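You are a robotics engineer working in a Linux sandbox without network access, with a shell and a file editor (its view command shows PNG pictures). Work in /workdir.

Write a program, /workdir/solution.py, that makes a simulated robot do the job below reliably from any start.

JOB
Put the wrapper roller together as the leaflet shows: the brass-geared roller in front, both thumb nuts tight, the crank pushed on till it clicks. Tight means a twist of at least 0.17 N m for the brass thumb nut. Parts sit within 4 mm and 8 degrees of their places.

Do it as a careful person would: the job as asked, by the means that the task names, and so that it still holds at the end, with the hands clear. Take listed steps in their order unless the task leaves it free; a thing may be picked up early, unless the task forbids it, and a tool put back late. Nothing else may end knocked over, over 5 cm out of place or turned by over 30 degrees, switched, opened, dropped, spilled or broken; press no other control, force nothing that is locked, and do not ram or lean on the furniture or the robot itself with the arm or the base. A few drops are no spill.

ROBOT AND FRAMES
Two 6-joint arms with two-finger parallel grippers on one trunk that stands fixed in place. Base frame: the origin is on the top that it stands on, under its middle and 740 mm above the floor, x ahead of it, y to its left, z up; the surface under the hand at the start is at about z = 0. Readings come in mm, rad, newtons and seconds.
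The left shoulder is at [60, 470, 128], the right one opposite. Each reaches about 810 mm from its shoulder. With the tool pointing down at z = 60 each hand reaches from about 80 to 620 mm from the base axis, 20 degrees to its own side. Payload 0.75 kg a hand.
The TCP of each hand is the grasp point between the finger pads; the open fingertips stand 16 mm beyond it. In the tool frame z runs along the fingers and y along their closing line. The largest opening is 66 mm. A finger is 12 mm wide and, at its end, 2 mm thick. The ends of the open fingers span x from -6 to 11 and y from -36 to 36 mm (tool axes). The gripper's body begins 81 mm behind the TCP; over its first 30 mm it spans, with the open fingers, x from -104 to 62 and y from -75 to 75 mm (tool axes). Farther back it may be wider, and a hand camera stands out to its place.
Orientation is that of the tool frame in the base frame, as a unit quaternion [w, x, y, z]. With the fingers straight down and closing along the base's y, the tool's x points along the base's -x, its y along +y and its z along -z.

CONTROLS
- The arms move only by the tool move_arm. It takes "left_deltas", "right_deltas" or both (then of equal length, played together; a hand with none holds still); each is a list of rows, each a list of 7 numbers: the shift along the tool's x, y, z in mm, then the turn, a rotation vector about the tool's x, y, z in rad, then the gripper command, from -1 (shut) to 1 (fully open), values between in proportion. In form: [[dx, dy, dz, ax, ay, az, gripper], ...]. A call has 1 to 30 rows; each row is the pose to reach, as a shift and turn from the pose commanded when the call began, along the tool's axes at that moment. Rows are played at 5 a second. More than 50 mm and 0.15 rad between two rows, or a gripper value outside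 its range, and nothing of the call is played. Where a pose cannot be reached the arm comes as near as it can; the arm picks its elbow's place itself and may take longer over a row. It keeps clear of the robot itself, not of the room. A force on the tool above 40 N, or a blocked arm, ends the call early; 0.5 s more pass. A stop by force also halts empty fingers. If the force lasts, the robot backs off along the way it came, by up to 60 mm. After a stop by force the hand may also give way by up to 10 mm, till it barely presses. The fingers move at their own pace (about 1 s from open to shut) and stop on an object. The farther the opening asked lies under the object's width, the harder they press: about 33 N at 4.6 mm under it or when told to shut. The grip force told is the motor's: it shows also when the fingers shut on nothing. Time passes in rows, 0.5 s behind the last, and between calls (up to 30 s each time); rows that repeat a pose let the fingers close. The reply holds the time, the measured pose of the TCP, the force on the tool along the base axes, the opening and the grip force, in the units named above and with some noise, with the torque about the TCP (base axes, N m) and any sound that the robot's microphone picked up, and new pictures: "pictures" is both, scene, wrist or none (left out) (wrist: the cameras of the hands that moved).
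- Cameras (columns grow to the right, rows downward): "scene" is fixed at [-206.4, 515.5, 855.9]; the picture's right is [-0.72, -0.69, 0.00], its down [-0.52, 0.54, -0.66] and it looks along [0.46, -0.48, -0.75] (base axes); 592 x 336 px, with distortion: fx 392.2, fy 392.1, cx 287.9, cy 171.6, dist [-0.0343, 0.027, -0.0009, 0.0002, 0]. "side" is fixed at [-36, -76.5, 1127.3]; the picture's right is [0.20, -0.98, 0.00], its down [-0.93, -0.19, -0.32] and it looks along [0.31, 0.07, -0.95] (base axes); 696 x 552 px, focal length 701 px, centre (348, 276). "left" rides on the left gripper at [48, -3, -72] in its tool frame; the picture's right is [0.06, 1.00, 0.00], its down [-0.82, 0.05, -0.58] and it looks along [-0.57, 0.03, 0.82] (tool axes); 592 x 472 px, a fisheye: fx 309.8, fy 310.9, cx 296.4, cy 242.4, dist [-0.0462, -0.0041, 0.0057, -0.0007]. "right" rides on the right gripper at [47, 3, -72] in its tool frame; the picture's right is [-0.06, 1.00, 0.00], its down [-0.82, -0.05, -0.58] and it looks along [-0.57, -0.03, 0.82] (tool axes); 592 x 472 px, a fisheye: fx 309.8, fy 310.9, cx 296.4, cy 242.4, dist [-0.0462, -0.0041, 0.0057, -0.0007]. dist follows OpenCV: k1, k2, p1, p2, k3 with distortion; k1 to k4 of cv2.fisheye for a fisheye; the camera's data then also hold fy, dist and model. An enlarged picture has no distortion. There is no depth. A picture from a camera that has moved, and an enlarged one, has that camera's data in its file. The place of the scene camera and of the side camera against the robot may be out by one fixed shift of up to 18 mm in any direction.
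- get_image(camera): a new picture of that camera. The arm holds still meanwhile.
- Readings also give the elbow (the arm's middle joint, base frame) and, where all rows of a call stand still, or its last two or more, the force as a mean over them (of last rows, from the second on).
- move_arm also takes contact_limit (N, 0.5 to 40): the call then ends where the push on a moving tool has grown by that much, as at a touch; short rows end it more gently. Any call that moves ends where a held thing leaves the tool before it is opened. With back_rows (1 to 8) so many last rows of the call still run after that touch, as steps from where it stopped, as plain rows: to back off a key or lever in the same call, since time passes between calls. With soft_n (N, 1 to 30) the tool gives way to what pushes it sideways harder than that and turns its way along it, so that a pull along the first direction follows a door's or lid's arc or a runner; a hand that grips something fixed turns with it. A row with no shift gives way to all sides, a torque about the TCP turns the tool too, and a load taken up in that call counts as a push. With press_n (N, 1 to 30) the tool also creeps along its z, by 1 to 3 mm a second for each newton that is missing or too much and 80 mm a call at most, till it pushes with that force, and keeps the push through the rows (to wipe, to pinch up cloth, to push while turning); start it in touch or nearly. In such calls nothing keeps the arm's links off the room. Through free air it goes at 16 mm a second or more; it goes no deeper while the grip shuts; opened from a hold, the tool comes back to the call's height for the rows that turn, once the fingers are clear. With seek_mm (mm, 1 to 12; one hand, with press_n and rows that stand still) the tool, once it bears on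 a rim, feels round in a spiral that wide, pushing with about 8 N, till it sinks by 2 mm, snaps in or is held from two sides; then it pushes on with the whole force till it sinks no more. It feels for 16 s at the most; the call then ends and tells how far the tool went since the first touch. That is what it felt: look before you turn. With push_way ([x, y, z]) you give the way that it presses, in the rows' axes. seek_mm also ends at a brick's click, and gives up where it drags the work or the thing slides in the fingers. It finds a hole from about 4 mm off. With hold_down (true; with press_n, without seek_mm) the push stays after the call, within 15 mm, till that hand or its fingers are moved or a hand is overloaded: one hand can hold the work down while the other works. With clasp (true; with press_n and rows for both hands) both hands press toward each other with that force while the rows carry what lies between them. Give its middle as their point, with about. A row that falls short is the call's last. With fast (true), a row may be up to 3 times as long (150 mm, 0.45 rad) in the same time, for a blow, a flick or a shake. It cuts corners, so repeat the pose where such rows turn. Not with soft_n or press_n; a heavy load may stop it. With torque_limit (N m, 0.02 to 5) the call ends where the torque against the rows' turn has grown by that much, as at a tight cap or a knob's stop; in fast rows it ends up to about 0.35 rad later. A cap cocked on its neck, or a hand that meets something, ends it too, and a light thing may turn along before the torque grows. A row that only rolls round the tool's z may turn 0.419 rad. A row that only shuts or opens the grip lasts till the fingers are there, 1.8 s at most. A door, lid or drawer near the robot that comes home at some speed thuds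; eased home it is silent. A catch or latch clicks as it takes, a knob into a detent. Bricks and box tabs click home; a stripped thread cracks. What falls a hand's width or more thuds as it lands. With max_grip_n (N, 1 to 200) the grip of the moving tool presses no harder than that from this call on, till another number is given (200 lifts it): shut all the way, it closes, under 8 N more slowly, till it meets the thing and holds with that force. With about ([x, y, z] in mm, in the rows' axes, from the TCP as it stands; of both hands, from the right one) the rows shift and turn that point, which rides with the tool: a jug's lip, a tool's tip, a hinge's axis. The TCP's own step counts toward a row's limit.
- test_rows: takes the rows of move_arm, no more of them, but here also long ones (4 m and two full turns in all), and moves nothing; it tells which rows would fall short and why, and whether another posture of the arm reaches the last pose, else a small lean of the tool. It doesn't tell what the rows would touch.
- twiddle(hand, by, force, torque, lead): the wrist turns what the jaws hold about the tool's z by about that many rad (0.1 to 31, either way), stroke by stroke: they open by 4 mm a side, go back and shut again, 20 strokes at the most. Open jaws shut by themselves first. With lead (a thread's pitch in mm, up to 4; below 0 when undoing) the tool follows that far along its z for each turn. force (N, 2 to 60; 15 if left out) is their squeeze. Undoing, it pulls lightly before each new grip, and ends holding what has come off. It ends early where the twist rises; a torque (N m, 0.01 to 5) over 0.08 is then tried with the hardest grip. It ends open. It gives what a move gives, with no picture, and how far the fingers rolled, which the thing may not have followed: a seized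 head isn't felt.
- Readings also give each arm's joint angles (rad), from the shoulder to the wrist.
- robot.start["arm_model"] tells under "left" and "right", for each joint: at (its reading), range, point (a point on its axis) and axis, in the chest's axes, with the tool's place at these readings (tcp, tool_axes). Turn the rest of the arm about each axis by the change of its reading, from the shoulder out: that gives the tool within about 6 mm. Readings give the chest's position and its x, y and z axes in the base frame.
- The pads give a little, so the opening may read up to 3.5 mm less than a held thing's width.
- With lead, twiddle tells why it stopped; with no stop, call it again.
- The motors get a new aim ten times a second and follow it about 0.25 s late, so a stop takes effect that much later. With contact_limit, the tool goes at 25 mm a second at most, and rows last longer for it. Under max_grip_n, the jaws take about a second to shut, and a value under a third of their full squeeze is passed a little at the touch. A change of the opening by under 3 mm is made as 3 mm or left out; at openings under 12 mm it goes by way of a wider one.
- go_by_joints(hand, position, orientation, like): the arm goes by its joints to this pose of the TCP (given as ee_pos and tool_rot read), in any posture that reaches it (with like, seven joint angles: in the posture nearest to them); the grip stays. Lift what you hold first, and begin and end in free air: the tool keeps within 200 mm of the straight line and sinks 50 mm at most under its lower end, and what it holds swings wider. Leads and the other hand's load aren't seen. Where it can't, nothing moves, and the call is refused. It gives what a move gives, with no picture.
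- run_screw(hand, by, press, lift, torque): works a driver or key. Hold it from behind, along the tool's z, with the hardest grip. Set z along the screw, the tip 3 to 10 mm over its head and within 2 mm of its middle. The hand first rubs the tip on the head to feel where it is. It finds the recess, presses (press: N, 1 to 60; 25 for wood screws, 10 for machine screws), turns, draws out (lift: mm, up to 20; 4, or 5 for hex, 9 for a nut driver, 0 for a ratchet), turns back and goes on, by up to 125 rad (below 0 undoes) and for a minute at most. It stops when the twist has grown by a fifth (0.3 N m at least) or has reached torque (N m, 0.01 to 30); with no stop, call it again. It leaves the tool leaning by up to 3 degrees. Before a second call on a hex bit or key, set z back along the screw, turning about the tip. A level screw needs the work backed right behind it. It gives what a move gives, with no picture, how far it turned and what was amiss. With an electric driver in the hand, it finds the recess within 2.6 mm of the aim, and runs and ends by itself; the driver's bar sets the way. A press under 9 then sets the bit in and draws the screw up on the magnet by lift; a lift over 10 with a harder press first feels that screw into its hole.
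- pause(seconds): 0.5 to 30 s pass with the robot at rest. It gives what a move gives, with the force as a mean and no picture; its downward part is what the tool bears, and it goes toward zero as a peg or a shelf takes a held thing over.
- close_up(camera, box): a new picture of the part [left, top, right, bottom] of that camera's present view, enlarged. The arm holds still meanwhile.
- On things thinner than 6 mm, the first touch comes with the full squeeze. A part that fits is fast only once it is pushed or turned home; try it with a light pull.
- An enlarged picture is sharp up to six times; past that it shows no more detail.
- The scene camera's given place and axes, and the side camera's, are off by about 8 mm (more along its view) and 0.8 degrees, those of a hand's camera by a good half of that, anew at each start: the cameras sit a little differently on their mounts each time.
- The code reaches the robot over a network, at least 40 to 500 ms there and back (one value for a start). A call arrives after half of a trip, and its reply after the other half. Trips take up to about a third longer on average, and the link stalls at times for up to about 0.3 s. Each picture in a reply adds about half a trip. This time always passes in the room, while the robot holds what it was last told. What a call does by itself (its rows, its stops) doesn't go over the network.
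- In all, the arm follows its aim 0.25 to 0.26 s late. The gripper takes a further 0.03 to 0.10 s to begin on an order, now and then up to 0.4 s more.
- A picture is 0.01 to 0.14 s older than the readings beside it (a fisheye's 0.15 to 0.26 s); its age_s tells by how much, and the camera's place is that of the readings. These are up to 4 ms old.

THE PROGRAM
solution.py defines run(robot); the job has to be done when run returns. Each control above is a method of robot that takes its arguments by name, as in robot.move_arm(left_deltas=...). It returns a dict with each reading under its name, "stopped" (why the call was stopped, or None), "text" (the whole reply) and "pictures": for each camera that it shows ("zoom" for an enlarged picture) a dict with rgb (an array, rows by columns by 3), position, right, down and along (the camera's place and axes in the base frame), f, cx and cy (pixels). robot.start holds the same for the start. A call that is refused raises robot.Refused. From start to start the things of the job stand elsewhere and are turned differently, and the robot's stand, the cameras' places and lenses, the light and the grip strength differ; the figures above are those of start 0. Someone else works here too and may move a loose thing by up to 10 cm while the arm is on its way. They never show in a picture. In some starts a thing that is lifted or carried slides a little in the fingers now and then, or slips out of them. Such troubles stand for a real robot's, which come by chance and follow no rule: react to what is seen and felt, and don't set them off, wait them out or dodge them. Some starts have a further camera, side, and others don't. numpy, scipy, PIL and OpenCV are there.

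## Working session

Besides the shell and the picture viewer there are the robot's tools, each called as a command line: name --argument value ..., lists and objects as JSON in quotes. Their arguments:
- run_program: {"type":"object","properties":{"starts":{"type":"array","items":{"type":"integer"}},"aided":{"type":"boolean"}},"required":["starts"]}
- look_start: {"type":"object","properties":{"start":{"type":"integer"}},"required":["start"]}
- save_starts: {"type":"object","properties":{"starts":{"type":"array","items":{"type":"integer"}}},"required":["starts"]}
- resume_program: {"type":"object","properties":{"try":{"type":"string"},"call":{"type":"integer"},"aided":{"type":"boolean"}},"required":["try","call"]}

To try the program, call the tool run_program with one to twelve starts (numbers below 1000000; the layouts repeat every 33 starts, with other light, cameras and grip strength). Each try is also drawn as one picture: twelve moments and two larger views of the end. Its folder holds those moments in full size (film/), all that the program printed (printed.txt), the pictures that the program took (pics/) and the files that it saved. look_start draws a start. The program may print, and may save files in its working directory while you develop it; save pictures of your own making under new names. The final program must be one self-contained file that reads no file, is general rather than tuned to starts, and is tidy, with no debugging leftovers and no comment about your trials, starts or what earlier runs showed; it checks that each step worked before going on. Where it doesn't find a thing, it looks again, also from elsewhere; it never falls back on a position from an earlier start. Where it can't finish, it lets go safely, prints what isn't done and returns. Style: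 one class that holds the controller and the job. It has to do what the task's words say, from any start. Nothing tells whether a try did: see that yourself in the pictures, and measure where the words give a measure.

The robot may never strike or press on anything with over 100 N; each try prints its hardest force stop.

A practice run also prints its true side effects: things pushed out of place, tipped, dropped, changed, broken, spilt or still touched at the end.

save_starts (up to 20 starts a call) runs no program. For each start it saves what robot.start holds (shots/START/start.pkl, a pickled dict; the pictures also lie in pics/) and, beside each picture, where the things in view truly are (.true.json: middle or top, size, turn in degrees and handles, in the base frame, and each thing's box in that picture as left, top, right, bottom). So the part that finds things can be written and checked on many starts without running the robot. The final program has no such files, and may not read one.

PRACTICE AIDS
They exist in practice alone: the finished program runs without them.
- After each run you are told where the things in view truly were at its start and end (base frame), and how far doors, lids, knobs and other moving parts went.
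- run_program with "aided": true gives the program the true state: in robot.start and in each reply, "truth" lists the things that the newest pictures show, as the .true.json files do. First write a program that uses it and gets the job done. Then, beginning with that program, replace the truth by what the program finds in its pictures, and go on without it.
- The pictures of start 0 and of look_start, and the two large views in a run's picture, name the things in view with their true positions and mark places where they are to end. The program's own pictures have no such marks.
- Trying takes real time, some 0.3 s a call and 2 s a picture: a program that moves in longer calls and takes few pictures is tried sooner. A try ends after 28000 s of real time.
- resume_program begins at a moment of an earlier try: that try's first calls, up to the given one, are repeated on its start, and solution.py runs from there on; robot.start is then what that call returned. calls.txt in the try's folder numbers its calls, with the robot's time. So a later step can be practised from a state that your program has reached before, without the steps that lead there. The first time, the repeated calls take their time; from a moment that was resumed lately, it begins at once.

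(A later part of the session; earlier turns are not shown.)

```bash
cd /workdir; cat > tools/sumry <<'E'
#!/bin/bash
# sumry BATCH : troubles of each run
for d in /workdir/runs/$1_start*; do echo "== ${d##*/}: $(grep -E 'TROUBLE|Traceback|stopped' $d/log.txt | awk '{n=$1; $1="";$2=""; sub(/TROUBLE /,""); sub(/the /,""); printf "%s%s;", n, substr($0,2,46)}' | cut -c1-${W:-420})"; done
E
chmod +x tools/sumry; tools/sumry 038
```

```text
== 038_start11: 404 roll 5.20 [-1.08 -90.10 151.40] -1.43 22.30 -;413 roll 0.60 [-0.93 -90.36 152.90] -2.13 21.60 -;505 roll 5.20 [-0.94 91.53 152.86] -0.21 21.60 -0;514 roll 0.60 [-0.02 90.24 154.74] 2.26 21.60 -0.;
== 038_start4: 81 pan did not go in;514 roll 5.20 [-0.52 -90.17 152.12] -0.67 22.50 -;522 roll 0.60 [-3.39 -90.41 153.71] -2.04 21.80 -;629 roll 5.20 [0.03 89.94 152.98] 0.92 22.50 -0.2;638 roll 0.60 [0.53 89.72 150.34] 2.30 21.60 -0.2;
== 038_start5: 389 roll 5.20 [-1.18 -90.32 151.88] 0.47 22.50 -0;398 roll 0.60 [-0.02 -90.39 155.24] -2.27 21.60 -;474 roll 5.20 [-1.03 90.24 151.08] 1.06 21.60 -0.;479 roll 0.60 [-0.69 88.81 156.22] 2.20 21.60 -0.;
== 038_start9: 59 left hand was pushed aside;77 pan was held up on its way;92 left hand was pushed aside;461 roll 5.20 [-0.63 -91.60 153.17] -0.76 21.70 -;475 roll 5.20 [-1.18 -90.83 153.42] -2.57 22.00 -;480 roll 0.60 [-3.25 -90.99 152.77] -2.52 21.70 -;576 roll 5.20 [-0.80 89.90 152.50] 0.86 22.40 -0.;584 roll 0.60 [0.37 90.22 152.75] 2.27 21.70 -0.2;
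```

run_program --starts '[118,157,158,142,145,146,138,147,134,140]' --aided true

```text
start 118: the program ran to its end; ended at 1404 s after 732 calls; force stops 0; side effects: none; picture: runs/041_start118/film.png
truly, at the start (base frame, mm): steel flour pan middle [209.0, 342.0, 16.0], turned 89.0 degrees; white wiper bar middle [515.0, -290.0, 23.0], turned -90.0 degrees; drive roller middle [490.0, 281.0, 25.0], turned 0.0 degrees; blue bearing block middle [209.0, 162.0, 10.0], turned -21.0 degrees; white wiper bar middle [470.0, -290.0, 23.0], turned -90.0 degrees; idler roller middle [420.0, 292.0, 25.0], turned 0.0 degrees; blue bearing block middle [201.0, 37.0, 15.0], turned -45.0 degrees; yellow hopper middle [242.0, -385.0, 26.0], turned 157.0 degrees; grey gear guard middle [375.0, -195.0, 58.0], turned -90.0 degrees; brass thumb nut middle [258.0, -54.0, 17.0], turned -1.0 degrees; brass thumb nut middle [275.0, -155.0, 17.0], turned -90.0 degrees; crank middle [400.0, -317.0, 19.0], turned 0.0 degrees; delivery label middle [295.0, -650.0, 75.0], turned -90.0 degrees; label feeder middle [321.0, -650.0, 38.0], turned -90.0 degrees; prawn dumpling pack middle [125.0, -665.0, 20.0], turned -87.0 degrees; red roller frame middle [415.0, 14.0, 77.0], turned -90.0 degrees
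truly, at the end (base frame, mm): steel flour pan middle [414.0, 0.0, 31.0], turned -90.0 degrees; white wiper bar middle [377.0, 0.0, 105.0], turned -90.0 degrees; drive roller middle [399.0, -2.0, 98.0], turned 0.0 degrees; blue bearing block middle [415.0, -91.0, 118.0], turned 91.0 degrees; white wiper bar middle [453.0, -1.0, 105.0], turned -90.0 degrees; idler roller middle [431.0, 7.0, 98.0], turned 180.0 degrees; blue bearing block middle [415.0, 91.0, 118.0], turned -91.0 degrees; yellow hopper middle [416.0, -1.0, 134.0], turned -90.0 degrees; grey gear guard middle [416.0, 114.0, 71.0], turned -90.0 degrees; brass thumb nut middle [415.0, 90.0, 142.0], turned -67.0 degrees; brass thumb nut middle [415.0, -90.0, 142.0], turned -3.0 degrees; crank middle [399.0, -144.0, 70.0], turned 17.0 degrees; delivery label middle [295.0, -650.0, 75.0], turned -90.0 degrees; label feeder middle [321.0, -650.0, 38.0], turned -90.0 degrees; prawn dumpling pack middle [125.0, -665.0, 20.0], turned -87.0 degrees; chicken dumpling pack middle [25.0, -665.0, 20.0], turned -87.0 degrees
The wrapper roller is put together.
calls 732 pics 108 real 1909 cpu 90

start 157: the program ran to its end; ended at 1376 s after 798 calls; force stops 2, the hardest at 40 N; side effects: none; picture: runs/041_start157/film.png
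truly, at the start (base frame, mm): steel flour pan middle [248.0, 283.0, 18.0], turned 94.0 degrees; white wiper bar middle [560.0, -467.0, 4.0], turned -124.0 degrees; drive roller middle [490.0, 231.0, 25.0], turned 0.0 degrees; blue bearing block middle [298.0, -82.0, 23.0], turned 174.0 degrees; white wiper bar middle [334.0, -438.0, 23.0], turned 87.0 degrees; idler roller middle [420.0, 242.0, 25.0], turned 0.0 degrees; blue bearing block middle [158.0, 92.0, 15.0], turned -24.0 degrees; yellow hopper middle [205.0, -334.0, 28.0], turned 149.0 degrees; grey gear guard middle [375.0, -245.0, 58.0], turned -90.0 degrees; brass thumb nut middle [270.0, -162.0, 17.0], turned -24.0 degrees; brass thumb nut middle [275.0, -205.0, 17.0], turned -90.0 degrees; crank middle [400.0, -367.0, 19.0], turned 0.0 degrees; red roller frame middle [415.0, -36.0, 77.0], turned -90.0 degrees; green drying board middle [385.0, -50.0, 11.0], turned -90.0 degrees; wrapper roller leaflet middle [641.0, -34.0, 133.0], turned -90.0 degrees
truly, at the end (base frame, mm): steel flour pan middle [415.0, -50.0, 31.0], turned -91.0 degrees; white wiper bar middle [379.0, -51.0, 105.0], turned -91.0 degrees; drive roller middle [400.0, -53.0, 98.0], turned -1.0 degrees; blue bearing block middle [415.0, -139.0, 118.0], turned -91.0 degrees; white wiper bar middle [454.0, -51.0, 105.0], turned 89.0 degrees; idler roller middle [432.0, -45.0, 98.0], turned 179.0 degrees; blue bearing block middle [417.0, 41.0, 118.0], turned -93.0 degrees; yellow hopper middle [416.0, -52.0, 134.0], turned -91.0 degrees; grey gear guard middle [417.0, 64.0, 71.0], turned -91.0 degrees; brass thumb nut middle [415.0, -140.0, 142.0], turned -86.0 degrees; brass thumb nut middle [417.0, 40.0, 142.0], turned -83.0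 degrees; crank middle [400.0, -195.0, 70.0], turned -1.0 degrees; delivery label middle [295.0, -700.0, 75.0], turned -90.0 degrees; label feeder middle [321.0, -700.0, 38.0], turned -90.0 degrees; prawn dumpling pack middle [125.0, -715.0, 20.0], turned -87.0 degrees; chicken dumpling pack middle [25.0, -715.0, 20.0], turned -87.0 degrees
The wrapper roller is put together.
calls 798 pics 108 real 1943 cpu 125

start 158: the program ran to its end; ended at 1384 s after 789 calls; force stops 0; side effects: none; picture: runs/041_start158/film.png
truly, at the start (base frame, mm): steel flour pan middle [207.0, 271.0, 16.0], turned 167.0 degrees; white wiper bar middle [515.0, -290.0, 23.0], turned -90.0 degrees; drive roller middle [490.0, 281.0, 25.0], turned 0.0 degrees; blue bearing block middle [209.0, 132.0, 10.0], turned -161.0 degrees; white wiper bar middle [470.0, -290.0, 23.0], turned -90.0 degrees; idler roller middle [420.0, 292.0, 25.0], turned 0.0 degrees; blue bearing block middle [267.0, -226.0, 23.0], turned 115.0 degrees; yellow hopper middle [234.0, -386.0, 26.0], turned 121.0 degrees; grey gear guard middle [375.0, -195.0, 58.0], turned -90.0 degrees; brass thumb nut middle [275.0, -85.0, 17.0], turned -90.0 degrees; brass thumb nut middle [287.0, -129.0, 17.0], turned 128.0 degrees; crank middle [400.0, -317.0, 19.0], turned 0.0 degrees; red roller frame middle [415.0, 14.0, 77.0], turned -90.0 degrees; green drying board middle [385.0, 0.0, 11.0], turned -90.0 degrees; wrapper roller leaflet middle [645.0, 19.0, 133.0], turned -90.0 degrees
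truly, at the end (base frame, mm): steel flour pan middle [413.0, 2.0, 31.0], turned 90.0 degrees; white wiper bar middle [377.0, 0.0, 105.0], turned -90.0 degrees; drive roller middle [399.0, -2.0, 98.0], turned 180.0 degrees; blue bearing block middle [415.0, 92.0, 118.0], turned 89.0 degrees; white wiper bar middle [453.0, -1.0, 105.0], turned -90.0 degrees; idler roller middle [430.0, 7.0, 98.0], turned 180.0 degrees; blue bearing block middle [414.0, -90.0, 118.0], turned -90.0 degrees; yellow hopper middle [415.0, 0.0, 134.0], turned -89.0 degrees; grey gear guard middle [414.0, 115.0, 71.0], turned -90.0 degrees; brass thumb nut middle [415.0, 91.0, 142.0], turned -98.0 degrees; brass thumb nut middle [415.0, -89.0, 142.0], turned -125.0 degrees; crank middle [400.0, -144.0, 70.0], turned 0.0 degrees; delivery label middle [295.0, -650.0, 75.0], turned -90.0 degrees; label feeder middle [321.0, -650.0, 38.0], turned -90.0 degrees; prawn dumpling pack middle [125.0, -665.0, 20.0], turned -87.0 degrees; chicken dumpling pack middle [25.0, -665.0, 20.0], turned -87.0 degrees
The wrapper roller is put together.
calls 789 pics 115 real 1897 cpu 99

start 142: the program ran to its end; ended at 1142 s after 664 calls; force stops 0; side effects: none; picture: runs/041_start142/film.png
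truly, at the start (base frame, mm): steel flour pan middle [285.0, 293.0, 18.0], turned 12.0 degrees; white wiper bar middle [515.0, -340.0, 23.0], turned -90.0 degrees; drive roller middle [490.0, 231.0, 25.0], turned 0.0 degrees; blue bearing block middle [286.0, 137.0, 23.0], turned 173.0 degrees; white wiper bar middle [470.0, -340.0, 23.0], turned -90.0 degrees; idler roller middle [420.0, 242.0, 25.0], turned 0.0 degrees; blue bearing block middle [167.0, -129.0, 15.0], turned -89.0 degrees; yellow hopper middle [248.0, -367.0, 26.0], turned -81.0 degrees; grey gear guard middle [375.0, -245.0, 58.0], turned -90.0 degrees; brass thumb nut middle [291.0, -143.0, 17.0], turned -49.0 degrees; brass thumb nut middle [296.0, -226.0, 17.0], turned -23.0 degrees; crank middle [400.0, -367.0, 19.0], turned 0.0 degrees; red roller frame middle [415.0, -36.0, 77.0], turned -90.0 degrees; green drying board middle [385.0, -50.0, 11.0], turned -90.0 degrees; wrapper roller leaflet middle [637.0, -50.0, 133.0], turned -90.0 degrees
truly, at the end (base frame, mm): steel flour pan middle [435.0, -56.0, 31.0], turned -99.0 degrees; white wiper bar middle [398.0, -53.0, 105.0], turned -99.0 degrees; drive roller middle [420.0, -59.0, 98.0], turned -9.0 degrees; blue bearing block middle [450.0, 30.0, 119.0], turned 81.0 degrees; white wiper bar middle [473.0, -66.0, 105.0], turned 81.0 degrees; idler roller middle [452.0, -54.0, 98.0], turned 171.0 degrees; blue bearing block middle [421.0, -147.0, 118.0], turned 81.0 degrees; yellow hopper middle [247.0, -368.0, 26.0], turned -81.0 degrees; grey gear guard middle [375.0, -245.0, 58.0], turned -90.0 degrees; brass thumb nut middle [421.0, -147.0, 142.0], turned -7.0 degrees; brass thumb nut middle [450.0, 31.0, 143.0], turned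 116.0 degrees; crank middle [400.0, -368.0, 19.0], turned 0.0 degrees; delivery label middle [295.0, -700.0, 75.0], turned -90.0 degrees; label feeder middle [321.0, -700.0, 38.0], turned -90.0 degrees; prawn dumpling pack middle [125.0, -715.0, 20.0], turned -87.0 degrees
Stopped: a nut did not get tight
Not done: nut, guard, hopper, crank
calls 664 pics 80 real 1729 cpu 61

start 145: the program ran to its end; ended at 1095 s after 636 calls; force stops 1, the hardest at 40 N; side effects: none; picture: runs/041_start145/film.png
truly, at the start (base frame, mm): steel flour pan middle [236.0, 322.0, 18.0], turned 83.0 degrees; white wiper bar middle [515.0, -340.0, 23.0], turned -90.0 degrees; drive roller middle [490.0, 231.0, 25.0], turned 0.0 degrees; blue bearing block middle [271.0, -36.0, 23.0], turned -22.0 degrees; white wiper bar middle [470.0, -340.0, 23.0], turned -90.0 degrees; idler roller middle [420.0, 242.0, 25.0], turned 0.0 degrees; blue bearing block middle [128.0, -178.0, 15.0], turned -40.0 degrees; yellow hopper middle [273.0, -462.0, 30.0], turned -108.0 degrees; grey gear guard middle [375.0, -245.0, 58.0], turned -90.0 degrees; brass thumb nut middle [275.0, -135.0, 17.0], turned -90.0 degrees; brass thumb nut middle [288.0, -199.0, 17.0], turned -89.0 degrees; crank middle [400.0, -367.0, 19.0], turned 0.0 degrees; red roller frame middle [415.0, -36.0, 77.0], turned -90.0 degrees; green drying board middle [385.0, -50.0, 11.0], turned -90.0 degrees; wrapper roller leaflet middle [640.0, -49.0, 133.0], turned -90.0 degrees
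truly, at the end (base frame, mm): steel flour pan middle [416.0, -48.0, 31.0], turned -92.0 degrees; white wiper bar middle [379.0, -51.0, 105.0], turned -91.0 degrees; drive roller middle [402.0, -54.0, 98.0], turned -1.0 degrees; blue bearing block middle [419.0, 40.0, 118.0], turned 92.0 degrees; white wiper bar middle [455.0, -51.0, 105.0], turned 89.0 degrees; idler roller middle [433.0, -43.0, 98.0], turned 179.0 degrees; blue bearing block middle [415.0, -140.0, 118.0], turned 89.0 degrees; yellow hopper middle [271.0, -463.0, 30.0], turned -107.0 degrees; grey gear guard middle [375.0, -245.0, 58.0], turned -90.0 degrees; brass thumb nut middle [419.0, 41.0, 142.0], turned -165.0 degrees; brass thumb nut middle [415.0, -139.0, 142.0], turned -101.0 degrees; crank middle [400.0, -367.0, 19.0], turned 0.0 degrees; delivery label middle [295.0, -700.0, 75.0], turned -90.0 degrees; label feeder middle [321.0, -700.0, 38.0], turned -90.0 degrees; prawn dumpling pack middle [125.0, -715.0, 20.0], turned -87.0 degrees; chicken dumpling pack middle [25.0, -715.0, 20.0], turned -87.0 degrees
Stopped: no nut was found
Not done: nut, guard, hopper, crank
calls 636 pics 101 real 1599 cpu 134

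start 146: the program ran to its end; ended at 1250 s after 747 calls; force stops 0; side effects: none; picture: runs/041_start146/film.png
truly, at the start (base frame, mm): steel flour pan middle [291.0, 388.0, 18.0], turned -50.0 degrees; white wiper bar middle [515.0, -290.0, 23.0], turned -90.0 degrees; drive roller middle [490.0, 281.0, 25.0], turned 0.0 degrees; blue bearing block middle [280.0, 177.0, 23.0], turned -94.0 degrees; white wiper bar middle [470.0, -290.0, 23.0], turned -90.0 degrees; idler roller middle [420.0, 292.0, 25.0], turned 0.0 degrees; blue bearing block middle [142.0, -40.0, 15.0], turned -166.0 degrees; yellow hopper middle [247.0, -392.0, 26.0], turned -99.0 degrees; grey gear guard middle [375.0, -195.0, 58.0], turned -90.0 degrees; brass thumb nut middle [275.0, -85.0, 17.0], turned -90.0 degrees; brass thumb nut middle [258.0, -134.0, 17.0], turned -145.0 degrees; crank middle [400.0, -317.0, 19.0], turned 0.0 degrees; red roller frame middle [415.0, 14.0, 77.0], turned -90.0 degrees; green drying board middle [385.0, 0.0, 11.0], turned -90.0 degrees; wrapper roller leaflet middle [642.0, -9.0, 133.0], turned -89.0 degrees
truly, at the end (base frame, mm): steel flour pan middle [414.0, 1.0, 31.0], turned 90.0 degrees; white wiper bar middle [377.0, 3.0, 105.0], turned -90.0 degrees; drive roller middle [399.0, -2.0, 98.0], turned 0.0 degrees; blue bearing block middle [415.0, 91.0, 118.0], turned -90.0 degrees; white wiper bar middle [453.0, 0.0, 105.0], turned -90.0 degrees; idler roller middle [431.0, 7.0, 98.0], turned -180.0 degrees; blue bearing block middle [415.0, -90.0, 118.0], turned -90.0 degrees; yellow hopper middle [416.0, -1.0, 134.0], turned 90.0 degrees; grey gear guard middle [414.0, 116.0, 71.0], turned -91.0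 degrees; brass thumb nut middle [415.0, 91.0, 142.0], turned -96.0 degrees; brass thumb nut middle [415.0, -89.0, 142.0], turned 32.0 degrees; crank middle [399.0, -144.0, 70.0], turned 163.0 degrees; delivery label middle [295.0, -650.0, 75.0], turned -90.0 degrees; label feeder middle [321.0, -650.0, 38.0], turned -90.0 degrees; prawn dumpling pack middle [125.0, -665.0, 20.0], turned -87.0 degrees; chicken dumpling pack middle [25.0, -665.0, 20.0], turned -87.0 degrees
The wrapper roller is put together.
calls 747 pics 112 real 1761 cpu 99

start 138: the program ran to its end; ended at 1224 s after 800 calls; force stops 0; side effects: none; picture: runs/041_start138/film.png
truly, at the start (base frame, mm): steel flour pan middle [267.0, 343.0, 18.0], turned 145.0 degrees; white wiper bar middle [490.0, -397.0, 23.0], turned 83.0 degrees; drive roller middle [490.0, 281.0, 25.0], turned 0.0 degrees; blue bearing block middle [127.0, -63.0, 15.0], turned -2.0 degrees; white wiper bar middle [557.0, -356.0, 15.0], turned 96.0 degrees; idler roller middle [420.0, 292.0, 25.0], turned 0.0 degrees; blue bearing block middle [266.0, 113.0, 23.0], turned 25.0 degrees; yellow hopper middle [213.0, -334.0, 26.0], turned -116.0 degrees; grey gear guard middle [375.0, -195.0, 58.0], turned -90.0 degrees; brass thumb nut middle [274.0, -109.0, 17.0], turned -139.0 degrees; brass thumb nut middle [275.0, -155.0, 17.0], turned -90.0 degrees; crank middle [400.0, -317.0, 19.0], turned 0.0 degrees; delivery label middle [295.0, -650.0, 75.0], turned -90.0 degrees; label feeder middle [321.0, -650.0, 38.0], turned -90.0 degrees; red roller frame middle [415.0, 14.0, 77.0], turned -90.0 degrees; green drying board middle [385.0, 0.0, 11.0], turned -90.0 degrees
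truly, at the end (base frame, mm): steel flour pan middle [414.0, 1.0, 31.0], turned -90.0 degrees; white wiper bar middle [453.0, -5.0, 105.0], turned 90.0 degrees; drive roller middle [399.0, -3.0, 98.0], turned 180.0 degrees; blue bearing block middle [415.0, -91.0, 119.0], turned 87.0 degrees; white wiper bar middle [377.0, -1.0, 105.0], turned 90.0 degrees; idler roller middle [431.0, 6.0, 98.0], turned 180.0 degrees; blue bearing block middle [415.0, 90.0, 118.0], turned -90.0 degrees; yellow hopper middle [415.0, 0.0, 134.0], turned -89.0 degrees; grey gear guard middle [415.0, 114.0, 71.0], turned -90.0 degrees; brass thumb nut middle [415.0, 90.0, 142.0], turned 148.0 degrees; brass thumb nut middle [415.0, -90.0, 142.0], turned 9.0 degrees; crank middle [400.0, -145.0, 70.0], turned 2.0 degrees; delivery label middle [295.0, -650.0, 75.0], turned -90.0 degrees; label feeder middle [321.0, -650.0, 38.0], turned -90.0 degrees; prawn dumpling pack middle [125.0, -665.0, 20.0], turned -87.0 degrees; chicken dumpling pack middle [25.0, -665.0, 20.0], turned -87.0 degrees
The wrapper roller is put together.
calls 800 pics 111 real 1786 cpu 77

start 147: the program ran to its end; ended at 1258 s after 729 calls; force stops 0; side effects: none; picture: runs/041_start147/film.png
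truly, at the start (base frame, mm): steel flour pan middle [256.0, 292.0, 18.0], turned 77.0 degrees; white wiper bar middle [465.0, -340.0, 23.0], turned -90.0 degrees; drive roller middle [440.0, 231.0, 25.0], turned 0.0 degrees; blue bearing block middle [116.0, -180.0, 15.0], turned 168.0 degrees; white wiper bar middle [271.0, -451.0, 23.0], turned -94.0 degrees; idler roller middle [370.0, 242.0, 25.0], turned 0.0 degrees; blue bearing block middle [144.0, -70.0, 15.0], turned -172.0 degrees; yellow hopper middle [142.0, -306.0, 27.0], turned 169.0 degrees; grey gear guard middle [325.0, -245.0, 58.0], turned -90.0 degrees; brass thumb nut middle [229.0, -162.0, 17.0], turned 56.0 degrees; brass thumb nut middle [225.0, -205.0, 17.0], turned -90.0 degrees; crank middle [350.0, -367.0, 19.0], turned 0.0 degrees; red roller frame middle [365.0, -36.0, 77.0], turned -90.0 degrees; green drying board middle [335.0, -50.0, 11.0], turned -90.0 degrees; wrapper roller leaflet middle [591.0, -42.0, 133.0], turned -89.0 degrees
truly, at the end (base frame, mm): steel flour pan middle [364.0, -51.0, 31.0], turned -90.0 degrees; white wiper bar middle [403.0, -51.0, 105.0], turned 90.0 degrees; drive roller middle [349.0, -52.0, 98.0], turned 0.0 degrees; blue bearing block middle [365.0, -140.0, 118.0], turned 90.0 degrees; white wiper bar middle [327.0, -52.0, 105.0], turned 90.0 degrees; idler roller middle [380.0, -43.0, 98.0], turned 180.0 degrees; blue bearing block middle [365.0, 39.0, 118.0], turned 89.0 degrees; yellow hopper middle [366.0, -50.0, 134.0], turned -90.0 degrees; grey gear guard middle [365.0, 65.0, 71.0], turned -90.0 degrees; brass thumb nut middle [365.0, -140.0, 142.0], turned 29.0 degrees; brass thumb nut middle [365.0, 40.0, 142.0], turned -10.0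 degrees; crank middle [349.0, -194.0, 70.0], turned 2.0 degrees; delivery label middle [245.0, -700.0, 75.0], turned -90.0 degrees; label feeder middle [271.0, -700.0, 38.0], turned -90.0 degrees; prawn dumpling pack middle [75.0, -715.0, 20.0], turned -87.0 degrees
The wrapper roller is put together.
calls 729 pics 101 real 1789 cpu 74

start 134: the program ran to its end; ended at 1227 s after 752 calls; force stops 0; side effects: none; picture: runs/041_start134/film.png
truly, at the start (base frame, mm): steel flour pan middle [293.0, 260.0, 18.0], turned -166.0 degrees; white wiper bar middle [515.0, -290.0, 23.0], turned -90.0 degrees; drive roller middle [490.0, 281.0, 25.0], turned 0.0 degrees; blue bearing block middle [202.0, 8.0, 15.0], turned 73.0 degrees; white wiper bar middle [470.0, -290.0, 23.0], turned -90.0 degrees; idler roller middle [420.0, 292.0, 25.0], turned 0.0 degrees; blue bearing block middle [224.0, 87.0, 19.0], turned -127.0 degrees; yellow hopper middle [208.0, -327.0, 26.0], turned 89.0 degrees; grey gear guard middle [375.0, -195.0, 58.0], turned -90.0 degrees; brass thumb nut middle [295.0, -109.0, 17.0], turned -118.0 degrees; brass thumb nut middle [275.0, -155.0, 17.0], turned -90.0 degrees; crank middle [400.0, -317.0, 19.0], turned 0.0 degrees; delivery label middle [295.0, -650.0, 75.0], turned -90.0 degrees; label feeder middle [321.0, -650.0, 38.0], turned -90.0 degrees; red roller frame middle [415.0, 14.0, 77.0], turned -90.0 degrees; green drying board middle [385.0, 0.0, 11.0], turned -90.0 degrees
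truly, at the end (base frame, mm): steel flour pan middle [414.0, 0.0, 31.0], turned 90.0 degrees; white wiper bar middle [377.0, 1.0, 105.0], turned -90.0 degrees; drive roller middle [399.0, -2.0, 98.0], turned 180.0 degrees; blue bearing block middle [415.0, 90.0, 118.0], turned 90.0 degrees; white wiper bar middle [454.0, 1.0, 105.0], turned -90.0 degrees; idler roller middle [431.0, 6.0, 98.0], turned 180.0 degrees; blue bearing block middle [415.0, -90.0, 118.0], turned 90.0 degrees; yellow hopper middle [416.0, -1.0, 134.0], turned -90.0 degrees; grey gear guard middle [416.0, 115.0, 71.0], turned -90.0 degrees; brass thumb nut middle [415.0, 90.0, 142.0], turned -129.0 degrees; brass thumb nut middle [415.0, -90.0, 142.0], turned -96.0 degrees; crank middle [399.0, -144.0, 70.0], turned 6.0 degrees; delivery label middle [295.0, -650.0, 75.0], turned -90.0 degrees; label feeder middle [321.0, -650.0, 38.0], turned -90.0 degrees; prawn dumpling pack middle [125.0, -665.0, 20.0], turned -87.0 degrees; chicken dumpling pack middle [25.0, -665.0, 20.0], turned -87.0 degrees
The wrapper roller is put together.
calls 752 pics 107 real 1719 cpu 77

start 140: the program ran to its end; ended at 1125 s after 713 calls; force stops 0; side effects: none; picture: runs/041_start140/film.png
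truly, at the start (base frame, mm): steel flour pan middle [216.0, 292.0, 18.0], turned -172.0 degrees; white wiper bar middle [465.0, -340.0, 23.0], turned -90.0 degrees; drive roller middle [440.0, 231.0, 25.0], turned 0.0 degrees; blue bearing block middle [139.0, -155.0, 15.0], turned 73.0 degrees; white wiper bar middle [420.0, -340.0, 23.0], turned -90.0 degrees; idler roller middle [370.0, 242.0, 25.0], turned 0.0 degrees; blue bearing block middle [128.0, -232.0, 15.0], turned 129.0 degrees; yellow hopper middle [212.0, -401.0, 30.0], turned -68.0 degrees; grey gear guard middle [325.0, -245.0, 58.0], turned -90.0 degrees; brass thumb nut middle [225.0, -135.0, 17.0], turned -90.0 degrees; brass thumb nut middle [225.0, -205.0, 17.0], turned -90.0 degrees; crank middle [350.0, -367.0, 19.0], turned 0.0 degrees; red roller frame middle [365.0, -36.0, 77.0], turned -90.0 degrees; green drying board middle [335.0, -50.0, 11.0], turned -90.0 degrees; delivery label middle [245.0, -700.0, 75.0], turned -90.0 degrees; label feeder middle [271.0, -700.0, 38.0], turned -90.0 degrees
truly, at the end (base frame, mm): steel flour pan middle [363.0, -50.0, 31.0], turned 90.0 degrees; white wiper bar middle [403.0, -50.0, 105.0], turned -90.0 degrees; drive roller middle [349.0, -52.0, 98.0], turned 0.0 degrees; blue bearing block middle [365.0, -140.0, 118.0], turned -90.0 degrees; white wiper bar middle [327.0, -51.0, 105.0], turned -90.0 degrees; idler roller middle [380.0, -45.0, 98.0], turned 180.0 degrees; blue bearing block middle [365.0, 40.0, 118.0], turned -91.0 degrees; yellow hopper middle [365.0, -50.0, 134.0], turned 90.0 degrees; grey gear guard middle [365.0, 65.0, 71.0], turned -90.0 degrees; brass thumb nut middle [365.0, -140.0, 142.0], turned -100.0 degrees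; brass thumb nut middle [365.0, 40.0, 142.0], turned -41.0 degrees; crank middle [349.0, -194.0, 70.0], turned 13.0 degrees; delivery label middle [245.0, -700.0, 75.0], turned -90.0 degrees; label feeder middle [271.0, -700.0, 38.0], turned -90.0 degrees; prawn dumpling pack middle [75.0, -715.0, 20.0], turned -87.0 degrees
The wrapper roller is put together.
calls 713 pics 103 real 1621 cpu 74
```

```bash
cd /workdir; sed -i "s/TROUBLE|Traceback|stopped/TROUBLE|Traceback| stopped (left|right)/" tools/sumry; tools/sumry 041; n=$(grep -n "PLAN nut" runs/041_start142/log.txt | tail -1 | cut -d: -f1); tail -n +$n runs/041_start142/log.txt | grep -v "MARK\|candidate" | cut -c1-165 | head -70
```

```text
== 041_start118: 
== 041_start134: 
== 041_start138: 
== 041_start140: 
== 041_start142: 558 a nut did not get tight;571 a nut did not get tight;584 a nut did not get tight;597 a nut did not get tight;610 a nut did not get tight;623 a nut did not get tight;636 a nut did not get tight;649 a nut did not get tight;662 a nut did not get tight;
== 041_start145: 532 nut is not in its seat;543 stopped left stopped in row 4 (left hand): fo;543 left arm was stopped: stopped in row 4 (left ;544 stopped left stopped in row 7 (left hand): he;544 left arm was stopped: stopped in row 7 (left ;
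== 041_start146: 
== 041_start147: 
== 041_start157: 137 no hand can take bar;521 stopped left stopped in row 3 (left hand): fo;521 left arm was stopped: stopped in row 3 (left ;549 stopped left stopped in row 3 (left hand): fo;549 left arm was stopped: stopped in row 3 (left ;
== 041_start158: 145 bar is not in its seat;618 fingers did not get round the guard;
 449  776 PLAN nut [299.1 -225.7 8.5 0.1 -0.5 -0.2] right 3.00 open 47 to [416.9 41.7 139.1 0.0 0.0 90.3] 0 37
 452  783   study r452 [-0.3 0.3 -0.0 -0.2 0.2 0.0] f:0.90/34 b:0.94/87
 452  783   study r452 [-0.3 0.3 0.0 -0.2 0.2 0.0] f:0.90/34 b:0.94/87 nut:0.74/31
 452  783   seen [0.2 -0.1 0.1 -0.8 0.2 -3.1]
 454  786     step 11.00 [-0.07 -1.21 0.24] [-0.26 0.06 -0.15] [0.30 1.50 2.60]
 455  788     step 1.01 [-0.45 -1.02 -1.49] [-0.16 0.52 -0.46] [1.20 1.50 2.20]
 455  788   at grasp [-0.4 0.8 0.6 -0.0 0.2 -0.1]
 456  789   shut [-0.7 0.8 1.3 -0.1 0.3 -0.2] 21.80
 457  791 DELIVER nut right 0.00 to [416.9 41.8 139.1 0.0 0.0 90.4] 0 37
 459  799   lookout 54 2.90
 464  807   study r463 [0.1 0.0 -0.3 0.0 0.1 0.1] l464 [0.2 0.7 -0.7 0.2 -0.1 0.0] f:0.90/134 b:0.98/231
 464  807   study r463 [0.1 0.0 -0.3 0.0 0.1 0.0] l464 [0.2 0.8 -0.7 0.2 -0.1 0.0] f:0.90/135 b:0.98/231 nut:0.84/60
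 464  807   hold [-0.4 -0.1 0.6 0.2 7.0 0.3] 21.80 at [2.2 88.4 160.3 -1.8 -7.3 90.0] T[0, -90, 142] yaw 2 tilt 0 T[1, 88, 159] yaw 69 tilt 1 frame [415.0, -36.0] -9
 471  819   align 6.15 1.32
 474  820   study r473 [0.1 0.0 -0.2 0.1 -0.0 0.0] l474 [-0.1 0.2 -0.2 0.0 -0.0 -0.0] f:0.74/172 b:0.98/250
 474  820   study r473 [0.0 -0.1 -0.2 0.1 -0.0 0.0] l474 [-0.1 0.2 -0.3 0.0 -0.0 -0.0] f:0.74/172 b:0.98/250 nut:0.88/60
 474  820   hold [-0.5 -0.0 1.0 0.1 0.2 0.1] 21.80 at [-0.5 91.3 159.1 0.1 -0.6 89.9] T[0, -90, 142] yaw 2 tilt 0 T[-2, 91, 158] yaw 69 tilt 8 frame [415.0, -36.0] -
 481  832   align 3.40 1.93
 482  833     step 9.97 [-0.38 1.32 4.24] [-0.91 0.05 0.00] [6.60 10.40 2.90]
 483  834     step 4.97 [-0.72 1.70 3.54] [-0.72 -0.64 0.00] [7.20 11.90 2.30]
 484  835     step -0.03 [1.17 0.44 4.32] [-0.36 -1.53 0.00] [6.70 11.60 1.60]
 485  836     step -3.81 [0.84 0.11 5.06] [-0.96 -1.78 0.00] [6.70 12.20 1.70]
 486  837     step -5.31 [0.85 -0.00 6.60] [-1.40 -1.87 0.00] [2.90 6.90 7.20]
 487  838     step -6.81 [0.86 -0.06 7.94] [-1.86 -1.91 0.00] [4.10 8.50 6.60]
 487  838   short 1.13 T[0, -90, 142] yaw 2 tilt 0 T[0, 90, 148] yaw 68 tilt 0 frame [415.0, -36.0] -90
 494  845   study r493 [0.2 -0.2 -0.3 -0.0 0.0 -0.0] l494 [0.1 0.1 -0.1 0.0 -0.0 0.0] f:0.91/157 b:0.98/255
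 494  845   left at nut free 0.81 [0.1 90.7 139.2 2.4 -1.5 90.3] seat 0.79 50 [0.3 89.9 139.3 0.1 -0.1 90.0] T[0, -90, 142] yaw 2 tilt 0 T[0, 90, 148] yaw 68 tilt 0 
 494  845   study r493 [0.2 -0.2 -0.3 -0.0 0.0 -0.0] l494 [0.1 0.1 -0.2 0.0 -0.0 0.0] f:0.91/158 b:0.98/255 nut:0.81/50
 500  865   study l500 [0.2 0.1 -0.6 -0.1 0.1 -0.0] f:0.67/18 b:0.98/132
 501  866     roll -0.00 [-4.21 87.96 159.13] 2.74 45.80 -0.08 
 508  880     roll 5.20 [-0.71 91.29 150.44] -0.31 20.30 -0.14 stopped in row 14 (left hand): the torque grew by the amount
 511  884     roll -2.94 [-0.84 90.57 157.02] 2.62 40.30 -0.06 
 516  892     roll 0.60 [-0.93 89.42 155.35] 2.05 22.30 0.10 
 518  894     roll -0.47 [-0.90 89.72 155.28] 2.50 40.30 -0.09 
 520  902     roll 5.20 [-0.24 90.40 155.32] -2.68 22.30 0.15 
 522  907     roll -5.44 [-0.24 89.69 156.04] 2.74 40.30 -0.08 
 526  918     roll 5.20 [1.85 90.32 154.16] -2.44 21.50 0.11 
 528  922     roll -5.09 [-0.04 90.81 154.17] 2.62 39.40 -0.08 
 530  930     roll 5.20 [-0.38 90.71 154.71] -2.55 21.50 0.10 
 532  934     roll -5.08 [0.52 89.19 156.76] 2.51 39.40 -0.10 
 536  944     roll 5.20 [-0.01 90.25 154.31] -2.67 21.50 0.16 
 538  949     roll -5.44 [-0.42 90.34 152.17] 2.75 39.40 -0.12 
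 540  957     roll 5.20 [-1.06 90.52 153.62] -2.44 22.00 0.11 
 542  962     roll -5.08 [-1.35 90.43 156.92] 2.62 40.00 -0.08 
 547  974     roll 5.20 [1.02 89.82 151.81] -2.56 21.50 0.16 
 549  979     roll -5.07 [-5.70 86.12 150.64] 2.50 39.40 -0.11 
 558  992 TROUBLE a nut did not get tight
 561  995   study l561 [0.0 0.1 -0.3 -0.1 0.1 -0.0] f:0.00/22 b:0.76/129
 562  997     roll -0.00 [2.77 92.60 167.65] 2.75 45.80 -0.07 
 571 1010 TROUBLE a nut did not get tight
 574 1013   study l574 [-0.3 0.1 -0.1 -0.1 0.0 -0.1] f:0.04/20 b:0.67/133
 575 1015     roll 0.00 [-10.20 87.27 151.44] 2.75 45.20 0.13 
 584 1029 TROUBLE a nut did not get tight
 587 1031   study l587 [-0.2 -0.1 -0.2 -0.0 0.0 -0.1] f:0.05/19 b:0.76/127
 588 1032     roll 0.00 [10.51 97.58 160.51] 2.75 45.80 -0.01 
 597 1046 TROUBLE a nut did not get tight
 600 1049   study l600 [-0.2 0.3 -0.1 -0.1 0.0 -0.0] f:0.07/26 b:0.68/137
 601 1050     roll 0.00 [-13.12 84.16 154.26] 2.75 46.10 -0.02 
 610 1065 TROUBLE a nut did not get tight
 613 1067   study l613 [0.2 -0.0 -0.2 -0.0 0.0 -0.0] f:0.00/24 b:0.77/128
 614 1069     roll -0.00 [7.95 98.46 156.87] 2.75 46.10 0.05 
 623 1082 TROUBLE a nut did not get tight
 626 1085   study l626 [-0.1 0.2 -0.0 -0.0 0.0 -0.1] f:0.04/23 b:0.68/134
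 627 1086     roll 0.00 [-9.15 79.67 166.29] 2.75 46.10 0.09 
 636 1100 TROUBLE a nut did not get tight
 639 1103   study l639 [0.1 -0.0 -0.3 -0.0 -0.0 0.0] f:0.00/27 b:0.77/128
 640 1104     roll -0.00 [9.02 98.04 156.79] 2.75 46.10 -0.08 
 649 1118 TROUBLE a nut did not get tight
 652 1120   study l652 [-0.1 0.2 -0.1 -0.0 -0.0 -0.0] f:0.04/22 b:0.68/134
 653 1122     roll 0.00 [-10.08 80.24 168.38] 2.75 46.10 0.01 
```

```bash
cd /workdir && W=150 tools/lg 041_start145 470 560 | grep -v "step" | tail -36; echo; W=150 tools/lg 041_start157 500 562 | grep -v "step" | head -28
```

```text
 483  787     roll -5.08 [-0.34 90.63 155.61] 2.62 39.80 -0.07 
 487  794     roll 5.20 [-1.27 90.09 150.67] 1.35 21.50 -0.11 stopped in row 6 (left hand): the torque grew by the amount 
 490  797     roll -1.17 [-0.58 92.04 155.20] 2.51 39.50 -0.06 
 496  805     roll 0.60 [-0.95 90.00 154.42] 1.92 21.80 0.11 
 498  807     roll -0.84 [-0.87 90.57 155.14] 2.74 39.80 -0.09 
 500  816     roll 5.20 [-0.18 90.18 155.13] -2.44 21.50 0.07 
 502  820     roll -5.08 [-0.65 90.39 156.23] 2.62 39.50 -0.07 
 506  831     roll 5.20 [-0.62 90.07 152.88] -2.56 21.50 0.10 
 508  835     roll -5.08 [-0.52 89.89 156.38] 2.51 39.50 -0.06 
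 512  845     roll 5.20 [-1.12 90.44 152.39] -2.68 21.50 0.08 
 514  850     roll -5.44 [-0.69 89.92 150.82] 2.74 39.50 -0.05 
 518  856     roll 5.20 [-1.58 89.43 152.92] 1.68 22.20 -0.10 stopped in row 5 (left hand): the torque grew by the amount 
 521  859     roll -0.95 [-1.27 90.73 153.86] 2.62 40.00 -0.04 
 523  862     roll 0.60 [-0.87 91.01 154.00] 2.41 21.80 -0.23 stopped in row 3 (left hand): the torque grew by the amount 
 529  870   study l529 [-0.1 -0.7 -1.2 0.0 0.2 -0.1] f:0.83/54 b:0.98/141
 529  870   left at nut free 0.92 [2.2 91.8 133.9 5.5 -4.8 -0.2] seat 0.66 35 [0.9 90.2 133.4 0.1 -0.1 -0.0] T[0, 90, 142] yaw -163 tilt 0 T[0, -90, 1
 529  870   study l529 [-0.1 -0.6 -1.2 0.0 0.2 -0.1] f:0.71/61 b:0.98/141 nut:0.92/33
 532  872   study l532 [0.7 0.1 -0.7 0.1 -0.0 0.1] f:0.84/76 b:0.89/131
 532  872   left at nut free 0.89 [3.6 87.8 132.1 -2.9 -8.5 -0.1] seat 0.60 27 [0.5 89.0 133.3 0.0 -0.0 -0.0] T[0, 90, 142] yaw -163 tilt 0 T[0, -90, 
 532  872   study l532 [0.7 0.0 -0.7 0.1 -0.0 0.1] f:0.81/74 b:0.87/131 nut:0.89/25
 532  872 TROUBLE the nut is not in its seat
 532  872 PLAN nut [420.7 37.6 132.1 -2.9 -8.5 -0.3] left 1.42 open 47 to [417.2 40.1 139.1 0.0 0.0 -30.2] 0 37
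 535  878   study l535 [-0.4 0.5 0.5 -0.1 -0.3 -0.0] f:0.94/101 b:0.93/51
 535  878   study l535 [-0.5 0.5 0.6 -0.1 -0.3 -0.0] f:0.94/101 b:0.93/51 nut:0.93/37
 535  878   seen [-2.7 1.3 1.5 1.4 8.6 1.0]
 540  885   at grasp [0.0 0.6 -0.2 -0.3 0.1 0.1]
 541  886   shut [0.9 0.0 0.0 -0.0 0.3 0.1] 22.20
 542  888 DELIVER nut left 0.54 to [417.9 39.5 139.1 0.0 0.0 -30.2] 0 37
 543  889 stopped left stopped in row 4 (left hand): the force on the tool passed its limit at 40 N (the readings are from after the stop); the comman
 543  889 TROUBLE the left arm was stopped: stopped in row 4 (left hand): the force on the tool passed its limit at 40 N (the readings are from after 
 544  891 stopped left stopped in row 7 (left hand): the held thing left the tool; the commanded pose is now the measured one
 544  891 TROUBLE the left arm was stopped: stopped in row 7 (left hand): the held thing left the tool; the commanded pose is now the measured one
 550  899   study l547 [-0.2 -0.2 -0.1 0.0 0.1 0.1] f:0.90/107 b:0.89/146
 550  899   study l550 [0.5 -0.5 -0.1 -0.1 0.0 0.0] f:0.77/113 b:0.96/119
 557  916   study r554 [-0.4 0.6 0.3 0.2 -0.0 0.1] f:0.93/89 b:0.94/98
 557  916   study r557 [-0.0 -0.7 -0.5 -0.0 0.1 -0.1] f:0.47/82 b:0.95/142

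 502  897     roll -0.84 [0.72 90.05 157.19] 2.65 40.30 -0.03 
 509  907     roll 0.60 [-1.57 87.88 153.62] 2.05 22.00 0.13 
 511  909     roll -0.48 [-0.43 88.19 152.70] 2.50 40.30 -0.08 
 513  917     roll 5.20 [1.08 89.45 152.85] -2.67 21.70 0.14 
 515  923     roll -5.44 [0.47 90.40 152.47] 2.74 39.50 -0.10 
 517  931     roll 5.20 [1.70 89.75 151.79] -2.44 21.70 0.13 
 519  935     roll -5.08 [11.01 110.23 149.94] 2.61 41.00 -0.73 
 521  938 stopped left stopped in row 3 (left hand): the force on the tool passed its limit at 40 N (the readings are from after the stop); the comman
 521  938 TROUBLE the left arm was stopped: stopped in row 3 (left hand): the force on the tool passed its limit at 40 N (the readings are from after 
 525  945   study l525 [0.3 -0.5 -1.0 0.0 0.2 0.1] f:0.53/16 b:0.96/135
 526  946     roll -0.01 [-7.43 76.07 172.35] 2.75 45.60 -0.10 
 533  960     roll 5.20 [-1.20 90.57 154.95] -2.43 21.70 0.09 
 535  964     roll -5.08 [-1.66 91.50 152.73] 2.62 39.50 -0.07 
 537  972     roll 5.20 [-1.99 90.91 153.35] -2.56 21.70 0.09 
 539  976     roll -5.08 [-1.65 90.76 153.14] 2.50 39.50 -0.09 
 541  983     roll 5.20 [-0.96 90.38 152.47] -2.68 21.70 0.10 
 543  987     roll -5.44 [-1.36 91.79 152.30] 2.74 39.50 -0.05 
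 545  995     roll 5.20 [-0.31 90.39 152.40] -2.44 21.70 0.09 
 547 1000     roll -5.08 [10.02 110.34 150.07] 2.60 40.70 -0.57 
 549 1002 stopped left stopped in row 3 (left hand): the force on the tool passed its limit at 40 N (the readings are from after the stop); the comman
 549 1002 TROUBLE the left arm was stopped: stopped in row 3 (left hand): the force on the tool passed its limit at 40 N (the readings are from after 
 553 1009   study l553 [0.4 -0.4 -1.0 0.0 0.2 0.1] f:0.41/19 b:0.97/135
 554 1010     roll -0.00 [-6.92 75.39 174.02] 2.76 46.00 -0.01 
 561 1021     roll 5.20 [3.97 91.83 151.40] 1.48 21.70 -0.13 stopped in row 6 (left hand): the torque grew by the amount 
```

```bash
cd /workdir && for s in 138 146 134 158; do grep -E "left at bar|DELIVER bar" runs/041_start$s/log.txt | cut -c1-220; done; W=200 tools/lg 041_start138 100 135 | grep -v study | tail -14
```

```text
 103  158 DELIVER bar right 0.05 to [461.1 -1.1 105.0 -0.0 -0.0 -179.9] 0 22
 148  211   left at bar free 0.74 [37.6 -2.8 107.3 5.2 -1.6 179.8] seat 0.78 168 [38.4 -2.0 105.5 -0.1 0.1 179.9] T[38, -17, 105] yaw 90 tilt 0 T[142, -356, 15] yaw 96 tilt 0 frame [415.0, 14.0] -90
 162  241 DELIVER bar right 0.50 to [384.9 -1.6 105.0 0.0 0.0 0.1] 0 22
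 194  281   left at bar free 0.91 [-38.6 -0.7 105.5 -0.2 0.6 0.1] seat 0.90 113 [-38.5 -0.5 105.4 -0.1 0.1 0.1] T[38, -17, 105] yaw 90 tilt 0 T[-38, -1, 105] yaw 90 tilt 0 frame [415.0, 14.0] -90
  98  164 DELIVER bar right 0.00 to [451.0 -3.6 105.0 0.0 0.0 -0.5] 0 22
 131  203   left at bar free 0.86 [38.6 -1.2 104.3 0.0 -0.1 -0.2] seat 0.86 189 [38.6 -1.0 104.5 -0.1 0.0 -0.2] T[100, -290, 23] yaw -90 tilt 0 T[38, 0, 105] yaw -90 tilt 0 frame [415.0, 14.0] -90
 143  230 DELIVER bar right 0.50 to [374.3 -3.0 105.0 0.0 0.0 -0.5] 0 22
 177  271   left at bar free 0.88 [-41.5 -2.9 105.0 -0.1 13.3 -0.2] seat 0.96 152 [-37.9 -1.0 104.9 0.2 -0.4 -0.1] T[-38, -1, 105] yaw -90 tilt 0 T[38, 0, 105] yaw -90 tilt 0 frame [415.0, 14.0] -90
 107  170 DELIVER bar right 0.03 to [460.1 0.9 105.0 0.0 0.0 0.3] 0 22
 135  205   left at bar free 0.82 [38.6 0.6 105.0 -0.0 -0.4 -0.1] seat 0.82 182 [38.6 0.6 105.0 -0.0 -0.1 -0.1] T[100, -290, 23] yaw -90 tilt 0 T[38, 1, 105] yaw -90 tilt 0 frame [415.0, 14.0] -90
 146  225 DELIVER bar right 0.50 to [383.8 0.1 105.0 0.0 0.0 0.3] 0 22
 180  265   left at bar free 0.95 [-38.3 -2.6 105.2 -0.1 0.7 0.0] seat 0.95 175 [-38.1 -2.4 105.2 -0.1 0.0 0.0] T[-38, -2, 105] yaw -90 tilt 0 T[38, 1, 105] yaw -90 tilt 0 frame [415.0, 14.0] -90
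 104  184 DELIVER bar right 0.05 to [454.8 2.8 105.0 0.0 0.0 0.7] 0 22
 141  232   left at bar free 0.88 [38.0 -5.6 105.0 -0.0 -0.9 0.1] seat 0.86 211 [37.9 -5.3 105.1 -0.1 -0.5 0.1] T[100, -290, 23] yaw -90 tilt 0 T[37, -5, 105] yaw -90 tilt 0 frame [415.0, 14.0] -90
 145  236   left at bar free 0.88 [37.9 -5.1 105.0 -0.1 -0.3 -0.0] seat 0.88 184 [37.8 -4.8 105.0 -0.1 -0.2 -0.0] T[100, -290, 23] yaw -90 tilt 0 T[37, -5, 105] yaw -90 tilt 0 frame [415.0, 14.0] -90
 159  262 DELIVER bar left 0.00 to [454.5 2.4 105.0 0.0 0.0 0.6] 0 22
 191  300   left at bar free 0.91 [38.6 -1.4 105.2 0.1 -0.4 0.1] seat 0.91 185 [38.5 -1.4 105.2 0.0 -0.1 0.1] T[100, -290, 23] yaw -90 tilt 0 T[38, -1, 105] yaw -90 tilt 0 frame [415.0, 14.0] -90
 202  324 DELIVER bar right 0.50 to [378.3 1.5 105.0 0.0 0.0 0.6] 0 22
 234  364   left at bar free 0.88 [-38.2 -1.0 105.4 -0.1 1.1 -0.1] seat 0.89 174 [-37.9 -0.8 105.3 -0.1 0.1 -0.1] T[-38, -1, 105] yaw -90 tilt 0 T[38, -1, 105] yaw -90 tilt 0 frame [415.0, 14.0] -90
 102  156   shut [-0.6 -1.6 0.3 0.6 0.1 0.1] 6.90
 103  158 DELIVER bar right 0.05 to [461.1 -1.1 105.0 -0.0 -0.0 -179.9] 0 22
 105  164   lookout 65 1.74
 110  172   hold [2.6 0.4 -1.1 0.5 -1.9 0.6] 6.90 at [36.8 3.5 140.2 -1.8 -3.1 -179.9] T[36, 4, 138] yaw 90 tilt 1 T[142, -356, 15] yaw 96 tilt 0 frame [415.0, 14.0] -90
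 115  179   align 6.87 0.87
 118  180   hold [12.4 0.1 7.7 -0.1 0.3 -0.2] 6.90 at [37.6 13.9 145.9 0.5 0.7 -179.7] T[37, -1, 144] yaw 90 tilt 1 T[142, -356, 15] yaw 96 tilt 0 frame [415.0, 14.0] -90
 125  190   align 15.06 1.48
 128  192   hold [2.1 0.0 0.9 0.2 -0.3 0.0] 6.90 at [36.6 0.5 145.3 -0.3 -0.5 -179.9] T[36, -16, 143] yaw 90 tilt 1 T[142, -356, 15] yaw 96 tilt 0 frame [415.0, 14.0] -90
 130  195   align 2.26 0.63
 131  196     step 36.01 [-0.34 1.18 0.13] [0.14 -0.23 0.00] [1.30 1.30 2.90]
 132  196     step 31.01 [1.09 -0.18 0.81] [0.41 -0.82 -0.00] [5.30 5.40 0.50]
 133  197     step 26.01 [0.53 0.36 1.40] [-0.12 -0.74 -0.00] [4.90 4.30 2.50]
 134  198     step 21.01 [0.45 -0.37 0.14] [-0.41 -0.93 -0.00] [5.80 5.10 0.80]
 135  199     step 16.01 [0.50 -0.41 -0.24] [-0.72 -0.75 -0.00] [0.90 0.80 2.70]
```

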